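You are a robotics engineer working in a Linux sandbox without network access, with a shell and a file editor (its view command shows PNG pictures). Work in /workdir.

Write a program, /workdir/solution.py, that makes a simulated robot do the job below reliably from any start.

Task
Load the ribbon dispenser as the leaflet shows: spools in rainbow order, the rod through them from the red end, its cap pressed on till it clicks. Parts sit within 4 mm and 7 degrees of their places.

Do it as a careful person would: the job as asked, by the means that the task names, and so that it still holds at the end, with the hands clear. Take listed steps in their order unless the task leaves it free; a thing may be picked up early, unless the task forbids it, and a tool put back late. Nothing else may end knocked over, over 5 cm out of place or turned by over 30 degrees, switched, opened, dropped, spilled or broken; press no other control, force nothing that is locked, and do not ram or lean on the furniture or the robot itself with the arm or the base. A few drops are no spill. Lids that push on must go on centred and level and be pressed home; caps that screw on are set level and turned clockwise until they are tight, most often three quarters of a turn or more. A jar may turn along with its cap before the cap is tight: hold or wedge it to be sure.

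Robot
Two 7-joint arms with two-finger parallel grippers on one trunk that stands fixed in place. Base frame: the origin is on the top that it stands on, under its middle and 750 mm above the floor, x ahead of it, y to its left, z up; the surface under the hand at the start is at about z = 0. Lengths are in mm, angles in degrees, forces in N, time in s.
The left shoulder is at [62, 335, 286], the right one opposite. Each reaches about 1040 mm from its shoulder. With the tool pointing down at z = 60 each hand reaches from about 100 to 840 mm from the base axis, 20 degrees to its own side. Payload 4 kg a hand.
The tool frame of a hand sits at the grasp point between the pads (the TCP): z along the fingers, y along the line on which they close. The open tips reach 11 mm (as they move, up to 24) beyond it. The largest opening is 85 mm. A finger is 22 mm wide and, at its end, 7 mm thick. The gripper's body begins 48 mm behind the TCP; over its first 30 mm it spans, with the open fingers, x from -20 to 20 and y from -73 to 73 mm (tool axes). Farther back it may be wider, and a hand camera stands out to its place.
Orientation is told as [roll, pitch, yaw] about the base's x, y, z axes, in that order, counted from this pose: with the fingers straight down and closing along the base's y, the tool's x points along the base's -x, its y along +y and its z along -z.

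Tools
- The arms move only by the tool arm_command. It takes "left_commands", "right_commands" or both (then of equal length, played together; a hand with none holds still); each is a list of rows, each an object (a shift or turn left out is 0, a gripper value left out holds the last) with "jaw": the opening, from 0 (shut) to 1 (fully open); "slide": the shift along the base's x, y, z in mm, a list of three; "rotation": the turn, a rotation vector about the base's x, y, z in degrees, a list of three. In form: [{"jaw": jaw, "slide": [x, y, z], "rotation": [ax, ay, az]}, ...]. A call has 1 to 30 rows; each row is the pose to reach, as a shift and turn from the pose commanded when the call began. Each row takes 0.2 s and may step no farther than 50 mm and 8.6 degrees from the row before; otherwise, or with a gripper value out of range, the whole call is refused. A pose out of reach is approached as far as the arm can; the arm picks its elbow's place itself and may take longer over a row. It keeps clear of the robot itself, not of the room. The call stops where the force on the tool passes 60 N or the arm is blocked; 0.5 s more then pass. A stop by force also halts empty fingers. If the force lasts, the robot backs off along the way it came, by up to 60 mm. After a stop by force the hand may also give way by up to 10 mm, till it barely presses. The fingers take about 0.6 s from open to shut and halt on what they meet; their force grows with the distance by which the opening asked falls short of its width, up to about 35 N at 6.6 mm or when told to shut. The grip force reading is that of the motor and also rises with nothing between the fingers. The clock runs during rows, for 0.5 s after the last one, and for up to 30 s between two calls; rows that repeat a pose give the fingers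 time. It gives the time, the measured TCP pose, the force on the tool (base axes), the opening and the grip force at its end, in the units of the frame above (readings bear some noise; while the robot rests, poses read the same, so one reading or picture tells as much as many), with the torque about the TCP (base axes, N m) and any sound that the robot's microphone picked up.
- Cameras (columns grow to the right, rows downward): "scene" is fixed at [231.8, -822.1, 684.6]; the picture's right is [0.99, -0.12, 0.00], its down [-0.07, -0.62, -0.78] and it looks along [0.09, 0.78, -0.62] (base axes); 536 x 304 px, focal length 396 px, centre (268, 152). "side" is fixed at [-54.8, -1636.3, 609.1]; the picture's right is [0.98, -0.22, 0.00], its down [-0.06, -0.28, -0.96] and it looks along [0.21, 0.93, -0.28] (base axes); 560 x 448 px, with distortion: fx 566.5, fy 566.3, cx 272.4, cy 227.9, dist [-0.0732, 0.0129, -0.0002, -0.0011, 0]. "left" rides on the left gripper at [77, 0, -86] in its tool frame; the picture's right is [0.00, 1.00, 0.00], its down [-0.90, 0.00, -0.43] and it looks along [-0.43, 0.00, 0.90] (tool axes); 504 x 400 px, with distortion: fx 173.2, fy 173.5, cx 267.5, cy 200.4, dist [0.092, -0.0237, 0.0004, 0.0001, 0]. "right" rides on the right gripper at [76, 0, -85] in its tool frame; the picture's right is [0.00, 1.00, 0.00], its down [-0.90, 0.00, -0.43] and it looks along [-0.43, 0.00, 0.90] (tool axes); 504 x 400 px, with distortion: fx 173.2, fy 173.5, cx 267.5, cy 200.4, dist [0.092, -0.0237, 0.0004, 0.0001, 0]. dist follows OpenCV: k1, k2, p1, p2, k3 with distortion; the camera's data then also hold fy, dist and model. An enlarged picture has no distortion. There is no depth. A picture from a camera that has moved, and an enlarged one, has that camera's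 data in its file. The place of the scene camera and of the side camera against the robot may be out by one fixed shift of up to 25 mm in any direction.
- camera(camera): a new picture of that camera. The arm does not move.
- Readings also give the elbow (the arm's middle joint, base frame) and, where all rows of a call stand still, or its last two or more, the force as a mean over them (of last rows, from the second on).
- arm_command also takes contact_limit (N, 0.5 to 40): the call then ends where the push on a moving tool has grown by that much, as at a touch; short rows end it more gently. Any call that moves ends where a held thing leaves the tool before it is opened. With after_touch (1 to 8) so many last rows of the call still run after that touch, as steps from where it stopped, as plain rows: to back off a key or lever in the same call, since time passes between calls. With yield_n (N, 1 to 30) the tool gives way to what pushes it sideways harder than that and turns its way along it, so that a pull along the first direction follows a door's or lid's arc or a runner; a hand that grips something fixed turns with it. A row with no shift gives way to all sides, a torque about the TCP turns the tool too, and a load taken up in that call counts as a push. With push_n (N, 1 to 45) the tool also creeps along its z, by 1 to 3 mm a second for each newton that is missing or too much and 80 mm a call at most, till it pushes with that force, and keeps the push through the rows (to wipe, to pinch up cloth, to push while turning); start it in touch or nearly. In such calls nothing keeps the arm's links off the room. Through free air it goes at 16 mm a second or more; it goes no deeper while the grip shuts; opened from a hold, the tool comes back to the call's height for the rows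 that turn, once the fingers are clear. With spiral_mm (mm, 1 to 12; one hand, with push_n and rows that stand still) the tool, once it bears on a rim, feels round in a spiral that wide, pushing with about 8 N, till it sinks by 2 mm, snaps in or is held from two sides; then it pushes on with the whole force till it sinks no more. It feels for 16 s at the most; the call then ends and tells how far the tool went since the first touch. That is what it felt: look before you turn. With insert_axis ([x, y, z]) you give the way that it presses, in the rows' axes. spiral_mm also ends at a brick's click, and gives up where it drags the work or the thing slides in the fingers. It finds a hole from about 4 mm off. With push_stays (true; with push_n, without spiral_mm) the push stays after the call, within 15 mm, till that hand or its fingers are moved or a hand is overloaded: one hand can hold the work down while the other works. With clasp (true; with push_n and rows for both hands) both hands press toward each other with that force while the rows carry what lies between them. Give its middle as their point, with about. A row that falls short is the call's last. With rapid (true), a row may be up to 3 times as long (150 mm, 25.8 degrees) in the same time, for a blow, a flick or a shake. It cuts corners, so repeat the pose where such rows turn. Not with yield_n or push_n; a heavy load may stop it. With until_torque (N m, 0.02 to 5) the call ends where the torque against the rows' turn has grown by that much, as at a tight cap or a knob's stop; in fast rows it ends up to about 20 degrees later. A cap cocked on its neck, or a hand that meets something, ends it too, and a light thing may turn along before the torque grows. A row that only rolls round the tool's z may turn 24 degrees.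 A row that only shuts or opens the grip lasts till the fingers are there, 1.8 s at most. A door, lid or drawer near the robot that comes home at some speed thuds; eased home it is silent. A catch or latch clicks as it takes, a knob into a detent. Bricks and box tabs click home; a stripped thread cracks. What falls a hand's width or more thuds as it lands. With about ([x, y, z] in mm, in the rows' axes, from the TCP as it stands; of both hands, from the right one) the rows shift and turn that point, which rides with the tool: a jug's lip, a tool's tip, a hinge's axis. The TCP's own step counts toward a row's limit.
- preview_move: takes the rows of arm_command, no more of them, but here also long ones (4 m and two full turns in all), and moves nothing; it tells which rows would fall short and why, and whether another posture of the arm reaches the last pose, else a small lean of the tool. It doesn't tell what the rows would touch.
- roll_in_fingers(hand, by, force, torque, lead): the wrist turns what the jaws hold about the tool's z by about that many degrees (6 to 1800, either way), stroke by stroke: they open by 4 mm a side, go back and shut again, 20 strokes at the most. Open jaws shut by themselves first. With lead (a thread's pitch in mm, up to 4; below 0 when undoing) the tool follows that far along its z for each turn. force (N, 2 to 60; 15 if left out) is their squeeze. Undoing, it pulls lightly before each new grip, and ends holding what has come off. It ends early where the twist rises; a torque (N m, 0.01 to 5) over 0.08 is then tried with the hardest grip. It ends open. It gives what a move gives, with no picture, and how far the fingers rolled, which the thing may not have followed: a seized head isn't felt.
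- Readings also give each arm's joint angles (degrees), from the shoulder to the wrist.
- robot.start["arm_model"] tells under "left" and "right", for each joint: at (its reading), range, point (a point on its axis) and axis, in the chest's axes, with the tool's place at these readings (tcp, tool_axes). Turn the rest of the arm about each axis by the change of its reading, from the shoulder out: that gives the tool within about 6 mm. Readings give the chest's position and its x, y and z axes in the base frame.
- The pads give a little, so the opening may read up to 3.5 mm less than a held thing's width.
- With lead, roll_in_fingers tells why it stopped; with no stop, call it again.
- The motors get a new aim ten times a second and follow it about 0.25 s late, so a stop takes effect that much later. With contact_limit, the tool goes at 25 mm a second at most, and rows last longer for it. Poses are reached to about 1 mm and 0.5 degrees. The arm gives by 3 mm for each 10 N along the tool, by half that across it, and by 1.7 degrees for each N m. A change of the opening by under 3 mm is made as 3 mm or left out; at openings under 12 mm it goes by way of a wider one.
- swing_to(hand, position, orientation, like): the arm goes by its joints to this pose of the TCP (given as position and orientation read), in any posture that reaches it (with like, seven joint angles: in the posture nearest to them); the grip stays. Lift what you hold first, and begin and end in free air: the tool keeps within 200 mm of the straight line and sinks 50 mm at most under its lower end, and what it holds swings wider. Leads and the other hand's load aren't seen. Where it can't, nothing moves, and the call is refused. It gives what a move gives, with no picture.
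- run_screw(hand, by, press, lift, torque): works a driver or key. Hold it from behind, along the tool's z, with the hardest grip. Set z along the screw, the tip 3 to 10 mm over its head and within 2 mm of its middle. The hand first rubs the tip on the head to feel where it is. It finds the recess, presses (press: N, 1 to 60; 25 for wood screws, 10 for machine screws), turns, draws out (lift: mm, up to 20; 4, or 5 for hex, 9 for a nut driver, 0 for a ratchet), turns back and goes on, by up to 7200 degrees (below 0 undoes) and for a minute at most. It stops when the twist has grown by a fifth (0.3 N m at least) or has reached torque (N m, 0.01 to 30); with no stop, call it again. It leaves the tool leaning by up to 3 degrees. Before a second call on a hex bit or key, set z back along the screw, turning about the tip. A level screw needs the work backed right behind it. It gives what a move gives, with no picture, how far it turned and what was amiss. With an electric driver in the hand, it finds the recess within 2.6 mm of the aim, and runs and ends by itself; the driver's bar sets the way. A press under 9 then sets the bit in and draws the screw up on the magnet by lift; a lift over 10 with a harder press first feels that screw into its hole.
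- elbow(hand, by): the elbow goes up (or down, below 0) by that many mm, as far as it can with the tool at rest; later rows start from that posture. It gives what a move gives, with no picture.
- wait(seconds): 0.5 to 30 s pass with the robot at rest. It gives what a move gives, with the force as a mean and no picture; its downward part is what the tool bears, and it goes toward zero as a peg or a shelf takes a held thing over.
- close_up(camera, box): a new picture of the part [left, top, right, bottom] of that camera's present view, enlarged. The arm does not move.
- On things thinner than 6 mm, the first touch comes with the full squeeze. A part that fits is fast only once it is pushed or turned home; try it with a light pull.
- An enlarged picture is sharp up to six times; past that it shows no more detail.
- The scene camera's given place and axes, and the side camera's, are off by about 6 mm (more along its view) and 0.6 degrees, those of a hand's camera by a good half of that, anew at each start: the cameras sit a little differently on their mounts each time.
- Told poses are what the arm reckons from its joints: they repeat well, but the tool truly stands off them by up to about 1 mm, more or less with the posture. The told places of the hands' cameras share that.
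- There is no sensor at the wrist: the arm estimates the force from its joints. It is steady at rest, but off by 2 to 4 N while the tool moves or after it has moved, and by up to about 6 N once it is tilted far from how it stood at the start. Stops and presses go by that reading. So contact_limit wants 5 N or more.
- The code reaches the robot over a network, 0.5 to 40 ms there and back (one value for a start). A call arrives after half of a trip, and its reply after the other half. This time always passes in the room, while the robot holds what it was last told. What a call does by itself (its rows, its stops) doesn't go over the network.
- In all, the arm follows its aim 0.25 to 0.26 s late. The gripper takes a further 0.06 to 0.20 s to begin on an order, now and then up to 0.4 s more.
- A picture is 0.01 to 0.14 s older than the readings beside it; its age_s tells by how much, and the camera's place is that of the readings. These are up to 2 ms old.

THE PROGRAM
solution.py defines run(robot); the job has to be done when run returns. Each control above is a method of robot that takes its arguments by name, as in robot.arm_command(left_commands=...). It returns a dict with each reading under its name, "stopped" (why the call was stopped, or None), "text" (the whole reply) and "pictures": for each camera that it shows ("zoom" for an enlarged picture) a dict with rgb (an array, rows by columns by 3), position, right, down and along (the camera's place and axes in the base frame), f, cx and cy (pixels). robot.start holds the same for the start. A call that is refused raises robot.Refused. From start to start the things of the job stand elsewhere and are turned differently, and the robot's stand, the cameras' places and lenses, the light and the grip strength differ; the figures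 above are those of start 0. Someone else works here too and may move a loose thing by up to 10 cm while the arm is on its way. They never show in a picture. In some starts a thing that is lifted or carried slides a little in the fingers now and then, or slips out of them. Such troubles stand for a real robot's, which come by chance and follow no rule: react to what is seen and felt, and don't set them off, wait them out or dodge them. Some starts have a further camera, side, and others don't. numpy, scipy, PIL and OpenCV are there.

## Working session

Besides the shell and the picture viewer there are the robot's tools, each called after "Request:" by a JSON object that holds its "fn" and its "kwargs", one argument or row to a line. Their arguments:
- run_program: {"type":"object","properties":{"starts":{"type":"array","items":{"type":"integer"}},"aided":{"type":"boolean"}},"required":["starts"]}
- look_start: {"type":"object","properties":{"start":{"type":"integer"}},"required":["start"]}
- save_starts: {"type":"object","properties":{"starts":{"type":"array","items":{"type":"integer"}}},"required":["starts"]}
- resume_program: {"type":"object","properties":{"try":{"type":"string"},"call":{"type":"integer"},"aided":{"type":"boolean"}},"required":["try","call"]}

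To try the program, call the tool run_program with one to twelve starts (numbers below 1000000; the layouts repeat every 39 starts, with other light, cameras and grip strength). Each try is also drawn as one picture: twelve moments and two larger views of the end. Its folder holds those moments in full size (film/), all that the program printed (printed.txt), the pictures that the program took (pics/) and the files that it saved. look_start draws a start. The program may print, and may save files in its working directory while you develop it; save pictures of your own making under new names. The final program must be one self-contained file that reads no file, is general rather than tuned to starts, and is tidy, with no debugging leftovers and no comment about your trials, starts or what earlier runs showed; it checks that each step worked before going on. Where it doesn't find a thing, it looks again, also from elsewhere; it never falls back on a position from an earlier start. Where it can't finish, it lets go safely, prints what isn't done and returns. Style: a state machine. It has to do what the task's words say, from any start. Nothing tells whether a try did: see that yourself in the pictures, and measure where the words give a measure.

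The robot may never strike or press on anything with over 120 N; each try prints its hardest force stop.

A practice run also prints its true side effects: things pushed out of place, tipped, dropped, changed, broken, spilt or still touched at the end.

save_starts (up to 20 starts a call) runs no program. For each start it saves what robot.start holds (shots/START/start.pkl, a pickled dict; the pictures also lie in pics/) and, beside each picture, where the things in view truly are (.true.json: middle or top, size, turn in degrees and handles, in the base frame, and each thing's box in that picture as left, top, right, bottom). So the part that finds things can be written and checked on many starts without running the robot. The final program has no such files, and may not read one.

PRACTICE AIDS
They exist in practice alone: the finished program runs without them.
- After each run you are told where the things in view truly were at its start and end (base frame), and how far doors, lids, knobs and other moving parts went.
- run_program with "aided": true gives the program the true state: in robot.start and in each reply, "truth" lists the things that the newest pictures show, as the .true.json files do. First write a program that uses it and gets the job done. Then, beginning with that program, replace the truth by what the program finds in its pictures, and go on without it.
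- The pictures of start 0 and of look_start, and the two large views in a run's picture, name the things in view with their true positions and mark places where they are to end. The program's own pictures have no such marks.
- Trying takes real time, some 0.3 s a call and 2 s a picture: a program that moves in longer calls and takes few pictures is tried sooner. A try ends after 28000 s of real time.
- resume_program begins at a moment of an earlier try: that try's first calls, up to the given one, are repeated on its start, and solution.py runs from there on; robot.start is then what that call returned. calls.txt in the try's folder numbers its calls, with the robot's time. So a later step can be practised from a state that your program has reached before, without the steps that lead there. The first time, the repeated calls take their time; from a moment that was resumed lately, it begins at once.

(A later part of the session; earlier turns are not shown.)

```bash
cd /workdir && ls && wc -l src/* && cat build.sh && cat src/h_job.py
```

```text
a1.py
a2.py
a3.py
a4.py
a5.py
a6.py
a7.py
a8.py
a9.py
build.sh
cp.py
dev.py
devtools.py
ed.py
f1.py
f2.py
f3.py
kin0.py
lg
lib0.py
mkres.py
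ml.py
mont.py
mp.py
off.py
pics
py
rp.py
runs
shots
sim.py
simall.sh
solution.py
src
start0
survey.py
t1.py
t2.py
t3.py
t4.py
t5.py
tg.py
tk.py
tmp
top.py
tri.py
ts.py
tt.py
x_collect.py
x_drop.py
x_log.py
   269 src/a_shapes.py
   270 src/b_picture.py
   157 src/c_finding.py
   202 src/d_arms.py
   345 src/e_planner.py
   434 src/f_eyes.py
   283 src/g_tactics.py
   448 src/h_job.py
  2408 total
#!/bin/bash
# build.sh [extra files]: concatenates the parts into solution.py
cd /workdir; cat src/[a-z]_*.py "$@" > solution.py; python -c "import ast;ast.parse(open('solution.py').read())"; wc -l solution.py
# ---------------------------------------------------------- the state machine

def snapped(heard):
    return "snap" in heard or "click" in heard


class Job:
    """Each state does one step, checks that it worked, and returns the next state."""
    PATIENCE = {"decide": 200, "search": 30, "recover": 20}  # visits to a state for one part

    def __init__(self, robot):
        self.robot, self.room = robot, Room()
        self.arms = Arm(robot, "left"), Arm(robot, "right")
        self.arms[0].other, self.arms[1].other = self.arms[::-1]
        self.tactics = Tactics(self.room, self.arms)
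        self.planner = self.tactics.planner
        self.eyes = Eyes(robot, self.room, self.arms, self.planner)
        self.part, self.visits = STEPS[0], Counter()
        self.inspected = set()  # the parts that have been checked in the dispenser as a whole
        self.regrip = False     # whether the held part is to be laid down and taken anew
        self.stuck = False      # whether the dispenser has proved to stand badly for this part
        self.carryings = []     # the options for moving it

    def run(self):
        state = self.survey
        while state:
            name = state.__name__
            self.visits[name, self.part] += 1
            if self.visits[name, self.part] > self.PATIENCE.get(name, 12):
                state = self.give_up
            try:
                state = state()
            except (Setback, self.robot.Refused) as trouble:
                print(f"{name} ({self.part}): {trouble}")
                if name in ("seat", "aim", "thread", "brace", "press"):
                    self.visits["failure", self.part] += 1
                    self.regrip = self.visits["failure", self.part] % 2 == 0
                state = self.untangle if isinstance(trouble, NoWay) else self.recover

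    @property
    def holder(self):
        return next((arm for arm in self.arms if arm.load), None)

    @property
    def dispenser(self):
        return self.room.things["dispenser"].pose

    def missing(self):
        held = self.holder and self.holder.load.name
        return [name for name in ("dispenser", *STEPS) if not self.room.knows(name) and name != held]

    def unchecked(self):
        """The fitted spools, and the cap, that have yet to be seen at their homes."""
        return [name for name in self.room.fitted if name not in {"rod", *self.inspected}]

    def awkward(self, options):
        """Whether the held part had better be laid down and taken anew."""
        return not options or (options[0].cost > HARD and not self.visits["set_down", self.part])

    def short_of_home(self, arm, left):
        """The pose of the tool that holds the rod or the cap in line, with so far left to go."""
        name = arm.load.name
        home = self.tactics.home(name)
        return tool_for(arm.pose, arm.load, shifted(home, (left if name == "cap" else -left) * home[:3, 2]))

    # Looking and deciding

    def survey(self):
        """Looks over the table from several sides, which also calibrates both cameras."""
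        for arm in self.arms:
            self.eyes.notice(self.eyes.first[arm.name])
        for arm in self.arms:
            for ahead, aside in ((450, 0.7), (220, 0.4), (420, 0.0)):
                spot = np.array([[ahead, aside * arm.chain.shoulder[1], 0]])
                with suppress(Setback):
                    self.eyes.look_from(self.eyes.views([arm], spot, sight_lines((0, 20, 35)), (360, 300)))
        return self.decide

    def decide(self):
        self.part = next((name for name in STEPS if name not in self.room.fitted), None)
        holder = self.holder
        if self.missing():
            return self.search
        if self.eyes.label_votes < 1.5 and not self.room.fitted:
            return self.find_label
        if holder and (holder.load.name != self.part or self.regrip):
            return self.set_down
        if self.part in ("rod", None) and not holder and self.unchecked():
            return self.inspect
        if self.part is None:
            return self.finish
        if not holder:
            return self.arrange
        if self.part == "rod":
            return self.aim if self.room.travel_left(holder.carried) is None else self.thread
        return self.brace if self.part == "cap" else self.seat

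    def search(self):
        """Looks for what is missing, beginning where it was last seen."""
        name = self.missing()[0]
        near = self.room.things[name].position * (1, 1, 0) if name in self.room.things else 330 * X
        if not self.eyes.explore(near):
            self.eyes.lose(name)
            raise Setback(f"not found: {', '.join(self.missing())}")
        return self.decide

    def find_label(self):
        """Looks at a side of the dispenser; its label tells which end is the red one."""
        views = []
        for side in (-1, 1):
            face = placed(self.dispenser, lattice((-35, 35), (side * (SIDE_OUTSIDE + 1),), (17,)))
            lines = [line for line in sight_lines((35, 50), 16)
                     if -side * line @ self.dispenser[:3, 1] > 0.45]
            views += dearer(self.eyes.views(self.arms, face, lines, (240, 320), self.room.others()), side)
        self.eyes.look_from(best_first(views))
        return self.decide

    def inspect(self):
        """Checks from above that the fitted parts are at their homes."""
        unchecked = self.unchecked()
        tops = np.array([self.tactics.home(name)[:3, 3] + (25 if name in RAINBOW else 13) * Z
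                         for name in unchecked])
        views = self.eyes.views(self.arms, tops, sight_lines((0, 15, 30)), (200, 260),
                                [self.room.things["dispenser"]])
        _, picture = self.eyes.look_from(views)
        if "dispenser" in self.eyes.confirmed:
            self.eyes.refer(picture)
            self.inspected |= {name for name in unchecked if self.check_home(picture, name)}
        return self.decide

    def check_home(self, picture, name):
        at_home = self.eyes.at_home(picture, name)
        if at_home is False:
            self.eyes.lose(name)
        return at_home

    def sight_dispenser(self, arm):
        """A picture that shows the dispenser, if need be with the hand drawn back a little."""
        picture = self.eyes.look(arm)
        back = 65 * unit((arm.pose @ arm.mount)[:3, 1] * (1, 1, 0)) + 30 * Z
        if "dispenser" not in self.eyes.confirmed and self.room.knows("dispenser"):
            if self.planner.options(arm, [route_by(arm.pose, 0, back)], arm.filling(),
                                    self.room.others(), arm.other.body()[0]):
                arm.move(shifted(arm.pose, back))
                picture = self.eyes.look(arm)
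        if "dispenser" not in self.eyes.confirmed:
            self.eyes.lose("dispenser")
            raise Setback("the dispenser is not in sight")
        return self.eyes.refer(picture)

    # Taking and leaving

    def close_on(self, option):
        """From above a thing, finds it anew and grips it; tells whether it was still there."""
        arm, load = option.arm, option.route.load
        name, planned = load.name, option.route.poses[1]
        arm.set_gap(WIDTHS[name] + OPEN_BY)
        self.eyes.look(arm)
        if name in self.eyes.confirmed and self.eyes.moves[name] > 1:
            self.eyes.examine(arm, name)
        threaded = name == "rod" and self.room.travel_left(self.room.things[name]) is not None
        witness = "dispenser" if threaded else name
        if witness not in self.eyes.confirmed:
            self.eyes.lose(witness)
        if not self.room.knows(witness) or not self.room.knows(name):
            return False
        tool = tool_for(planned, load, self.room.things[name].pose)
        shift, twist = difference(planned, tool)
        route = route_by(tool, HOVER * upward(tool), 0)
        things = self.room.others(name, *(self.room.fitted if name == "dispenser" else ()))
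        if (np.linalg.norm(shift) > 20 or np.linalg.norm(twist) > 12
                or not self.planner.options(arm, [route], jaws(name, OPEN_BY), things)):
            return False
        arm.move(shifted(tool, 35 * upward(tool)))
        arm.move(tool, contact_limit=10)
        arm.set_gap(0)
        if abs(arm.gap - WIDTHS[name]) > 3.5:
            self.eyes.lose(name)
            raise Setback(f"the fingers closed to {arm.gap:.0f} mm")
        return True

    def check_grip(self, arm):
        """Gives a load up for lost if the fingers no longer hold it."""
        name = arm.load.name
        if abs(arm.gap - WIDTHS[name]) > 5:
            self.room.put(name, arm.carried.pose)
            self.eyes.lose(name)
            arm.load = None
            raise Setback("it has slipped out of the fingers")

    def let_go(self, arm, wider=OPEN_BY):
        """Opens the fingers, notes where their load stays, and lifts the hand away."""
        if arm.load:
            self.room.put(arm.load.name, arm.carried.pose)
        arm.load = arm.claim = None
        arm.set_gap(max(arm.gap, 24) + wider)
        arm.move(shifted(arm.pose, 25 * upward(arm.pose)), shifted(arm.pose, HOVER * upward(arm.pose)))

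    def fetch(self):
        self.regrip = False
        option = self.planner.reach(self.tactics.fetchings(self.part))
        if self.close_on(option):
            arm = option.arm
            arm.load = option.route.load
            self.room.remove(self.part)
            if self.part != "rod" or self.room.travel_left(arm.carried) is None:
                arm.move(shifted(arm.pose, HOVER * Z))
                self.check_grip(arm)
        return self.decide

    def lay_down(self, options):
        option = self.planner.reach(options)
        arm, name = option.arm, option.arm.load.name
        self.check_grip(arm)
        pose = option.route.poses[1] @ option.route.load.pose
        picture = self.eyes.look(arm)
        if name != "rod":
            with suppress(Setback):
                self.eyes.measure_load(arm, picture)
        tool = tool_for(arm.pose, arm.load, pose)
        arm.move(shifted(tool, 30 * Z))
        arm.glide(shifted(tool, -2 * Z), contact_limit=8)
        self.let_go(arm)
        self.room.put(name, shifted(pose, -placed(pose, SHAPES[name].corners)[:, 2].min() * Z))

    def set_down(self):
        """Lays a part down so that it can be taken by the other hand or in another way."""
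        self.lay_down(self.tactics.set_downs(self.holder))
        self.stuck = self.visits["set_down", self.part] % 2 == 0
        return self.decide

    def arrange(self):
        """Decides whether the dispenser stands well for the steps that are due."""
        steps = ("rod", "cap") if self.part == "rod" else (self.part,)
        effort = np.inf if self.stuck else self.tactics.effort(self.dispenser, steps)
        self.carryings = self.tactics.relocations(steps, effort - 6) if effort > HARD else []
        self.stuck = False
        return self.relocate if self.carryings else self.fetch

    def relocate(self):
        """Carries the dispenser to where the arms can work on it."""
        option = self.planner.reach(self.carryings)
        arm, load = option.arm, option.route.load
        swept = placed_balls(stops_along([option.route], 60)[0] @ load.pose, DISPENSER.filling)
        self.planner.make_way(arm.other, swept.reshape(-1, 4) + (0, 0, 30, 30))
        if self.close_on(option):
            *_, above, down, _ = option.route.poses
            way = Route([arm.pose, shifted(arm.pose, above[:3, 3] - down[:3, 3]), above], 0, load)
            for pose in stops_along([way], 80)[0, 1:]:
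                if abs(arm.gap - WIDTHS["dispenser"]) < 5:
                    arm.move(pose, step=15)
                    self.room.put("dispenser", arm.pose @ load.pose)
            arm.glide(shifted(arm.pose, down[:3, 3] - above[:3, 3]), contact_limit=8)
            self.room.put("dispenser", aimed((arm.pose @ load.pose)[:3, 3] * (1, 1, 0), Z,
                                             self.dispenser[:3, 0]))
            self.let_go(arm)
            self.eyes.look(arm)
            self.inspected = set()
        return self.decide

    # The spools

    def seat(self):
        arm, name = self.holder, self.part
        options = self.tactics.seatings(arm, arm.load)
        if self.awkward(options):
            return self.set_down
        above = self.planner.reach(options).route.poses[0]
        self.check_grip(arm)
        self.eyes.measure_load(arm, self.sight_dispenser(arm))
        tool = tool_for(above, arm.load, self.tactics.home(name))
        if distance(above, shifted(tool, HOVER * Z)) > 20 or angle(above[:3, 2], tool[:3, 2]) > 10:
            return self.decide
        down, height = shifted(tool, release_rise(tool, name) * Z), above[2, 3]
        for aside in (0, 2.5, -2.5, 4.5, -4.5):
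            goal = shifted(down, aside * self.dispenser[:3, 0])
            arm.move(shifted(goal, (height - goal[2, 3]) * Z))
            arm.glide(goal, contact_limit=8)
            self.check_grip(arm)
            if distance(arm.pose, goal) < 3:
                break
            height = arm.pose[2, 3] + 8
        else:
            raise Setback("the spool does not go down into its slot")
        self.let_go(arm, LOOSEN_BY)
        self.room.fit(name, HOMES[name])
        picture = self.eyes.look(arm)
        if "dispenser" in self.eyes.confirmed:
            self.check_home(self.eyes.refer(picture), name)
        return self.decide

    # The rod

    def claim_rod_way(self, arm):
        """Keeps the other arm out of the space that this one needs to bring the rod home."""
        home = tool_for(arm.pose, arm.load, self.tactics.home("rod"))
        postures = [arm.posture[None]]
        for pose in stops_along([Route([arm.pose, home], 0, None)], 50)[0]:
            postures.append(arm.chain.follow(postures[-1], pose[None])[0])
        arm.claim = arm.body(np.vstack(postures)).reshape(-1, 4)

    def aim(self):
        """Brings the rod's tip before the first hole, as measured by the other hand's camera."""
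        arm = self.holder
        options = self.tactics.threadings(arm, arm.load)
        if self.awkward(options):
            return self.set_down
        self.planner.reach(options)
        self.check_grip(arm)
        self.claim_rod_way(arm)
        before, pictures, wanted = self.dispenser, [], Z
        points = np.vstack([placed(arm.carried.pose, [(ROD_TIP - 70) * Z, ROD_TIP * Z]),
                            placed(before, lattice((-END_OUTSIDE, 0), (0,), (65,)))])
        for _ in range(2):
            views = self.eyes.views([arm.other], points, sight_lines((0, 20, 40, 55), 12), (220, 290))
            self.eyes.look_from(best_first(looking_along(views, points[1], wanted)))
            if "dispenser" not in self.eyes.confirmed or distance(before, self.dispenser) > 20:
                arm.claim = None
                return self.decide
            pictures.append(self.eyes.refer(self.eyes.close_up(arm.other, points, 45)))
            wanted = unit(np.cross(pictures[0].eye - points[1], arm.carried.axis))
        self.eyes.measure_held_rod(arm, pictures)
        tool = self.short_of_home(arm, ROD_TRAVEL)
        arm.move(shifted(tool, 20 * Z), tool)
        expected, load = arm.carried.pose, arm.load
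        self.eyes.measure_held_rod(arm, [self.eyes.refer(self.eyes.close_up(arm.other, points, 45))])
        if np.linalg.norm(local(expected, placed(arm.carried.pose, [ROD_TIP * Z]))[0, :2]) > 4.5:
            raise Setback("the rod has shifted in the fingers")
        arm.load = load
        return self.thread

    def thread(self):
        """Pushes the rod home in stages; the dispenser slides along if the tip is caught.

        The knob is kept a little high: on the first hole's edge, a low one would lever the tip up.
        """
        arm, catches = self.holder, 0
        left = self.room.travel_left(arm.carried) or ROD_TRAVEL
        while left > 0:
            before, stage = self.dispenser, next(stage for stage in ROD_STAGES if stage < left)
            rise = (1.3 + 1.2 * catches) * min((ROD_TRAVEL - stage) / 160, 1)
            goal = shifted(self.short_of_home(arm, stage), rise * Z)
            arm.glide(goal, contact_limit=12)
            self.check_grip(arm)
            self.eyes.look(arm.other)
            pushed = local(before, self.dispenser[:3, 3])[0]
            seen = self.room.knows("dispenser")
            if seen and distance(arm.pose, goal) < 6 and (pushed < 5 or stage < 0):
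                left = stage
                continue
            catches, left = catches + 1, (self.room.travel_left(arm.carried) or ROD_TRAVEL) + 15
            if catches > 3 or left > ROD_STAGES[0] or not seen:
                arm.move(self.short_of_home(arm, ROD_TRAVEL), contact_limit=12)
                self.inspected = set()
                raise Setback("the rod's tip was caught")
            arm.move(self.short_of_home(arm, left), contact_limit=12)
        self.let_go(arm)
        self.room.fit("rod", HOMES["rod"])
        return self.decide

    # The cap

    def brace(self):
        """Takes hold of the knob, so that the rod stays when the cap is pressed on."""
        pairs = self.tactics.cappings(self.holder, self.holder.load)
        if self.awkward([press for press, _ in pairs]):
            return self.set_down
        press, brace = pairs[(self.visits["brace", "cap"] - 1) % len(pairs)]
        self.planner.reach_both(press, brace)
        self.check_grip(press.arm)
        if not self.close_on(brace):
            raise Setback("the knob is not where it was")
        slack = max(self.room.travel_left(self.room.things["rod"]), 0)
        brace.arm.move(shifted(brace.arm.pose, slack * self.dispenser[:3, 0]))
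        self.room.fit("rod", HOMES["rod"])
        return self.press

    def press(self):
        """Presses the cap onto the rod's tip until the microphone hears it snap."""
        arm = self.holder
        self.sight_dispenser(arm)
        before = self.short_of_home(arm, CAP_TRAVEL + 8)
        arm.move(shifted(before, 40 * Z), before)
        self.check_grip(arm)
        end = placed(self.dispenser, lattice((END_OUTSIDE, 60), (-40, 40), (0, 57)))
        picture = self.eyes.close_up(arm, np.vstack([end, placed(arm.carried.pose, CAP.corners)]))
        self.eyes.measure_load(arm, self.eyes.refer(picture))
        arm.move(self.short_of_home(arm, 18))
        idle, inward, heard = arm.force, -self.dispenser[:3, 0], ""
        for push in (26, 6, 6, 5, 5, 5):
            heard += str(arm.glide(shifted(arm.pose, push * inward), step=2, contact_limit=35).get("heard"))
            if snapped(heard) or (idle - arm.force) @ inward > 34:
                break
        for _ in range(2):
            arm.glide(shifted(arm.pose, GIVE * ((arm.force - idle) @ inward) * inward), step=4)
        if not snapped(heard):
            self.draw_cap_off(arm)
        self.let_go(arm)
        self.let_go(arm.other)
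        self.room.fit("cap", HOMES["cap"])
        self.inspected = set()
        return self.decide

    def draw_cap_off(self, arm):
        """Tries an unheard cap with a light pull, and starts afresh unless it holds."""
        start = arm.pose
        arm.glide(self.short_of_home(arm, CAP_TRAVEL), step=2, contact_limit=9)
        if distance(arm.pose, start) > 16:
            raise Setback("the cap has not snapped on")
        arm.glide(start, step=4)

    # Trouble and the end

    def recover(self):
        """Frees the hands from whatever they were at, so that the next try starts afresh."""
        for arm in self.arms:
            arm.claim = None
            if arm.load:
                with suppress(Setback):
                    self.check_grip(arm)
            if arm.pose[2, 3] < 90:
                if arm.load and not (arm.load.name == "rod" and self.room.travel_left(arm.carried)):
                    arm.glide(shifted(arm.pose, HOVER * Z))
                else:
                    self.let_go(arm)
        return self.decide

    def untangle(self):
        """Takes the arms apart and looks round, which may show ground to be free that was unseen."""
        self.recover()
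        self.planner.part_arms()
        for arm in self.arms:
            self.eyes.look(arm)
        return self.decide

    def give_up(self):
        with suppress(Setback, self.robot.Refused):
            self.recover()
            if self.holder:
                self.lay_down(self.tactics.set_downs(self.holder, for_good=True))
        print("Not done:", ", ".join(name for name in STEPS if name not in self.room.fitted))

    def finish(self):
        print("Done: the spools are in rainbow order, the rod is through them and its cap is on.")


def run(robot):
    Job(robot).run()
```

```bash
cd /workdir && cat src/g_tactics.py
```

```text
# --------------------------------------------------------- grasps and routes

STEPS = (*RAINBOW, "rod", "cap")
WIDTHS = {"dispenser": 80.0, "rod": 24.0, "cap": 24.0, **dict.fromkeys(RAINBOW, 50.0)}
OPEN_BY, LOOSEN_BY = 20.0, 12.0  # how much wider than a thing the jaws take it and leave it
HOVER = 65.0
EASY, HARD = 7.0, 24.0  # costs; past the latter, a part or the dispenser is better moved first
ROD_TRAVEL = ROD_TIP - KNOB_HALF + 20  # from just before the first hole to its home
ROD_STAGES = (240, 210, 175, 140, 110, 80, 55, 32, 10, -1.5)
CAP_TRAVEL = 30.0
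GIVE = 0.7  # mm for each newton by which two arms give when they press on one another

Grasp = namedtuple("Grasp", "load cost")


def round_grasp(name, tilt, side, past_axis, past_middle, cost, sense=1):
    """A grasp across a round thing, by fingers that are tilted so far from its axis.

    Their tips reach so far past its axis and past its middle. The side puts the camera
    towards the nearer end or away from it; the sense tells which end is the nearer.
    """
    sin, cos, tip = np.sin(np.radians(tilt)), np.cos(np.radians(tilt)), finger_reach(WIDTHS[name])
    axis, across = np.array([side * sin, 0, -cos]), np.array([side * cos, 0, sin])
    centre = ((tip * sin + FINGER_HALF * abs(cos) - past_axis) * across
              - (tip * cos + FINGER_HALF * sin - past_middle) * axis)
    return Grasp(Thing(name, aimed(centre, sense * axis, Y)), cost)


def dispenser_grasp(along, lean, sense):
    """A grasp across the dispenser's width, so far from its middle, with a leaning hand."""
    rotation = turn(lean * Y) @ turn(90 * (1 - sense) * Z) @ TOOL_DOWN
    tips = np.array([along, 0, 11 + FINGER_HALF * abs(rotation[2, 0])])
    tool = make_pose(tips - finger_reach(WIDTHS["dispenser"]) * rotation[:, 2], rotation)
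    return Grasp(Thing("dispenser", np.linalg.inv(tool)), (along / 30) ** 2 + abs(lean) / 15)


@lru_cache(maxsize=None)
def grasps(name):
    if name == "dispenser":
        return [dispenser_grasp(*way) for way in product((0, -35, 35), (0, -25, 25), (1, -1))]
    if name == "rod":
        return [round_grasp(name, tilt, side, 10, past_middle, cost + (side < 0), -1)
                for tilt, past_middle, cost in ((90, 8, 0), (60, 8, 0), (105, 2, 3))
                for side in (1, -1)]
    if name == "cap":
        return [round_grasp(name, tilt, side, past_axis, 7.5, cost, sense)
                for tilt, side, past_axis, cost, sense in
                ((45, 1, 17, 0, 1), (60, 1, 17, 1, 1), (30, 1, 17, 1, 1), (45, -1, 17, 4, 1),
                 (45, 1, 10, 11, 1), (75, 1, 10, 12, 1), (45, 1, 10, 11, -1), (45, -1, 10, 12, -1))]
    return [round_grasp(name, tilt, side, past_axis, 9.3, cost) for tilt, side, past_axis, cost in
            ((60, 1, 11.7, 0), (45, 1, 11.7, 1), (45, -1, 11.7, 2), (30, -1, 11.7, 4),
             (90, 1, 9, 6), (60, 1, 6.5, 8))]


def jaws(name, wider):
    """The balls of a hand that is shut on a thing, and of the same hand opened."""
    fingers = hand_filling(WIDTHS[name] + 3)
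    return np.vstack([fingers[fingers[:, 3] < 15], hand_filling(min(WIDTHS[name] + wider, FULL_GAP))])


def holds(load, pose, slant):
    """Tool poses, with costs, that put a round load at a pose with jaws so nearly level."""
    found = []
    for sense in (1, -1)[:1 + (load.name in RAINBOW)]:
        level = aimed(pose[:3, 3], sense * pose[:3, 2], np.cross(Z, pose[:3, 2]) + 0.005 * X)
        for roll in range(0, 360, 15):
            tool = level @ make_pose(rotation=turn(roll * Z)) @ np.linalg.inv(load.pose)
            askew = abs(angle(tool[:3, 1], Z) - 90)
            if askew < slant and tool[2, 2] < -0.2:
                found.append((tool, (askew / 22) ** 2))
    return found


def upward(tool):
    """The steepest way out from between the jaws."""
    return unit(Z - tool[:3, 1] * tool[2, 1])


def tool_for(tool, load, pose):
    """The tool's pose that takes its load to a pose, a round load with the least turn."""
    if load.name != "dispenser":
        now = tool @ load.pose
        back = load.name in RAINBOW and now[:3, 2] @ pose[:3, 2] < 0
        pose = aimed(pose[:3, 3], pose[:3, 2] * (-1 if back else 1), now[:3, 0])
    return pose @ np.linalg.inv(load.pose)


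def release_rise(tool, name):
    """How far above its seat a spool is let go, so that the fingers stay over the walls."""
    hand = placed_balls(tool, jaws(name, LOOSEN_BY))
    return max(5.0, WALL_HEIGHT + 4 - (hand[:, 2] - hand[:, 3]).min())


def crossing(arm, pose):
    """The cost of working so far over on the other arm's side, where it fences that arm in."""
    own, other = (np.linalg.norm(pose[:2, 3] - side.chain.shoulder[:2]) for side in (arm, arm.other))
    return max(own - other - 100, 0) / 20


def resting(name, spot):
    """The poses in which a part may be laid on the table at a spot, the steadiest first."""
    if name == "rod":
        return [aimed(spot + 12 * Z, axis, Z) for axis in circle(1, -8 / ROD_TIP, 12)]
    half, ways = (CAP_HALF, 2) if name == "cap" else (SPOOL_HALF, 1)
    return ([aimed(spot + half * Z, up) for up in (Z, -Z)[:ways]]
            + [aimed(spot + radius_of(name) * Z, axis) for axis in circle(1, 0, 8)[:4 * ways]])


class Tactics:
    """Works out by which routes the arms can take each part and bring it home."""

    def __init__(self, room, arms):
        self.room, self.arms, self.planner = room, arms, Planner(room, arms)

    def home(self, name):
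        return self.room.things["dispenser"].pose @ HOMES[name]

    def picks(self, arm, ways, pose):
        """Options for taking, or leaving, a part at a pose by one of these grasps."""
        name = ways[0].load.name
        routes = [route_by(tool, HOVER * upward(tool), 0, cost=cost + way.cost, load=way.load)
                  for way in ways for tool, cost in holds(way.load, pose, 35 if name == "rod" else 10)]
        return self.planner.options(arm, routes, jaws(name, OPEN_BY), self.room.others(name))

    def seatings(self, arm, load):
        routes = []
        for tool, cost in holds(load, self.home(load.name), 10):
            rise = release_rise(tool, load.name)
            if rise < 13:
                routes.append(route_by(tool, HOVER * Z, rise * Z, cost=cost, load=load))
        return self.planner.options(arm, routes, jaws(load.name, LOOSEN_BY),
                                    self.room.others(load.name))

    def rod_fits(self, pose, *ignored):
        rod = placed_balls(pose, ROD.filling)[None]
        return self.room.gaps(rod, self.room.others("rod", *ignored), MAST)[:, 1:].min() > 2

    def threadings(self, arm, load):
        home = self.home("rod")
        back = -ROD_TRAVEL * home[:3, 2]
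        routes = [route_by(tool, back + 45 * Z, back, 0, HOVER * upward(tool),
                           cost=cost + crossing(arm, shifted(home, back)), load=load)
                  for tool, cost in holds(load, home, 50)
                  if self.rod_fits(shifted(home, back), "dispenser")]
        return self.planner.options(arm, routes, jaws("rod", OPEN_BY), self.room.others("rod"))

    def pressings(self, arm, load, other_balls=None):
        home = self.home("cap")
        back = CAP_TRAVEL * home[:3, 2]
        extra = crossing(arm, home) + crossing(arm.other, self.home("rod"))
        routes = [route_by(tool, back + HOVER * Z, back, 0, cost=cost + extra, load=load)
                  for tool, cost in holds(load, home, 50)]
        return self.planner.options(arm, routes, jaws("cap", OPEN_BY),
                                    self.room.others("cap", "rod"), other_balls)

    def cappings(self, arm, load):
        """Pairs of options, for pressing the cap on and for holding the knob meanwhile."""
        pairs = []
        if self.pressings(arm, load):
            for brace in self.picks(arm.other, grasps("rod"), self.home("rod"))[::4]:
                postures = np.array([brace.posture, brace.last])
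                body = arm.other.body(postures, jaws("rod", OPEN_BY)).reshape(-1, 4)
                pairs += [(press._replace(cost=press.cost + brace.cost), brace)
                          for press in self.pressings(arm, load, body)[:1]]
                if len(pairs) == 3:
                    break
        return sorted(pairs, key=lambda pair: pair[0].cost)

    def fittings(self, arm, load):
        if load.name == "cap":
            return [press for press, _ in self.cappings(arm, load)]
        return self.threadings(arm, load) if load.name == "rod" else self.seatings(arm, load)

    def fetchings(self, name):
        """Options for taking a part; those that cannot bring it home in one go cost more."""
        options = []
        for arm, grasp in product(self.arms, grasps(name)):
            picks = self.picks(arm, [grasp], self.room.things[name].pose)
            if picks:
                fittings = self.fittings(arm, grasp.load)
                for pick in picks:
                    onward = [fit.cost + travel(pick.posture, fit.posture) for fit in fittings]
                    options += dearer([pick], min([*onward, HARD + EASY]))
        return best_first(options)

    def free_spots(self):
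        """Places with room round them, the nearest to the middle of the arms' reach first."""
        spots = lattice(range(120, 640, 65), range(-390, 391, 65), (0,))
        gaps = self.room.gaps(np.pad(spots + 20 * Z, ((0, 0), (0, 1)))[:, None], self.room.others(), MAST)
        spots = spots[(gaps[:, 1:].min(axis=1) >= 50) & self.room.on_table(spots)]
        return spots[np.argsort(np.linalg.norm(spots - 330 * X, axis=1))]

    def set_downs(self, arm, for_good=False):
        """Options for laying a load down, if need be where it can be taken anew and fitted."""
        name, fallback = arm.load.name, []
        fits = [] if for_good else [(fit.cost + grasp.cost, taker, grasp)
                                    for taker, grasp in product(self.arms, grasps(name))
                                    for fit in self.fittings(taker, grasp.load)[:1]]
        enough = min((cost for cost, *_ in fits), default=0) + EASY
        takers = [(taker, [grasp for cost, by, grasp in fits if by is taker and cost < enough])
                  for taker in self.arms]
        spots = self.free_spots()[:16]
        poses = [pose for row in zip(*(resting(name, spot) for spot in spots)) for pose in row
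                 if name != "rod" or self.rod_fits(pose)]
        for drop in (1, 8, 18):
            for pose in poses:
                options = self.picks(arm, [Grasp(arm.load, 0)], shifted(pose, drop * Z))
                if options and (for_good or any(
                        ways and self.picks(taker, ways, pose) for taker, ways in takers)):
                    return options
                fallback = fallback or options
            if fallback:
                break
        return fallback

    def effort(self, site, steps):
        """The cost of doing these steps with the dispenser at a site; infinite if one can't be done."""
        future, total = Tactics(self.room.imagined(), self.arms), 0.0
        future.room.put("dispenser", site)
        for name in steps:
            least = np.inf
            for grasp, arm in product(grasps(name), self.arms):
                if least > EASY:
                    options = dearer(future.fittings(arm, grasp.load), grasp.cost)
                    least = min([least, *(option.cost for option in options)])
            total += least
            if np.isinf(total):
                break
            future.room.fit(name, HOMES[name])
        return total

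    def sites(self):
        """Free places for the dispenser: near, and with both ends in easy reach, first."""
        now = self.room.things["dispenser"].pose
        spots, yaws = lattice(range(150, 601, 25), range(-300, 301, 25), (0,)), np.arange(-90, 91, 15)
        sites = np.concatenate([make_pose(spots, turn(yaw * Z) @ now[:3, :3]) for yaw in yaws])
        space = np.vstack([DISPENSER.filling, balls(lattice((-160, 160, 190), (0,), (60,)), 35),
                           balls(lattice(range(-420, -160, 30), (0,), (50,)), 10)])
        gaps = self.room.gaps(placed_balls(sites, space),
                              self.room.others("dispenser", *self.room.fitted),
                              np.vstack([MAST, *(arm.chain.column for arm in self.arms)]))
        ends = placed(sites, [-400 * X, -135 * X, 150 * X])
        strain = [(((np.linalg.norm(ends[..., :2] - np.array(
            [arm.chain.shoulder, arm.chain.shoulder, arm.other.chain.shoulder])[:, :2], axis=2)
            - 480) / 200) ** 4).sum(axis=1) for arm in self.arms]
        costs = (np.min(strain, axis=0) + np.linalg.norm(sites[:, :3, 3] - now[:3, 3], axis=1) / 80
                 + np.abs(yaws).repeat(len(spots)) / 40 + np.exp(-gaps[:, 1:] / 25).sum(axis=1))
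        free = (gaps[:, 1:].min(axis=1) > 8) & self.room.on_table(sites[:, :3, 3])
        return sites[free][np.argsort(costs[free])]

    def carryings(self, site):
        """Options for taking the dispenser by its width and carrying it level to a site."""
        now, options = self.room.things["dispenser"].pose, []
        things = self.room.others("dispenser", *self.room.fitted)
        for lift in (15 * Z, 50 * Z):
            way = [now, shifted(now, lift), shifted(site, lift), site]
            stops = stops_along([Route(way, 0, None)], 14)[0]
            gaps = self.room.gaps(placed_balls(stops, DISPENSER.filling), things,
                                  np.vstack([MAST, *(arm.chain.column for arm in self.arms)]))
            if np.all(gaps >= np.minimum(np.minimum(gaps[0], gaps[-1]) - 3, 8)):
                way = np.array([shifted(now, HOVER * Z), *way, shifted(site, HOVER * Z)])
                routes = [Route(way @ np.linalg.inv(grasp.load.pose), grasp.cost, grasp.load)
                          for grasp in grasps("dispenser")]
                for arm in self.arms:
                    options += self.planner.options(arm, routes, hand_filling(FULL_GAP), things)
                break
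        return best_first(options)

    def relocations(self, steps, effort):
        """Options for carrying the dispenser to where the steps take less than this effort."""
        tried, options = [self.room.things["dispenser"].pose], []
        for site in self.sites():
            if all(distance(site, other) + 3 * angle(site[:3, 0], other[:3, 0]) > 60 for other in tried):
                tried.append(site)
                carryings = self.carryings(site)
                there = self.effort(site, steps) if carryings else np.inf
                if there < effort:
                    options += dearer(carryings[:5], 2 * there + len(tried) / 4)
                if len(tried) > (25 if options else 50) or (options and there < EASY * len(steps)):
                    break
        return best_first(options)
```

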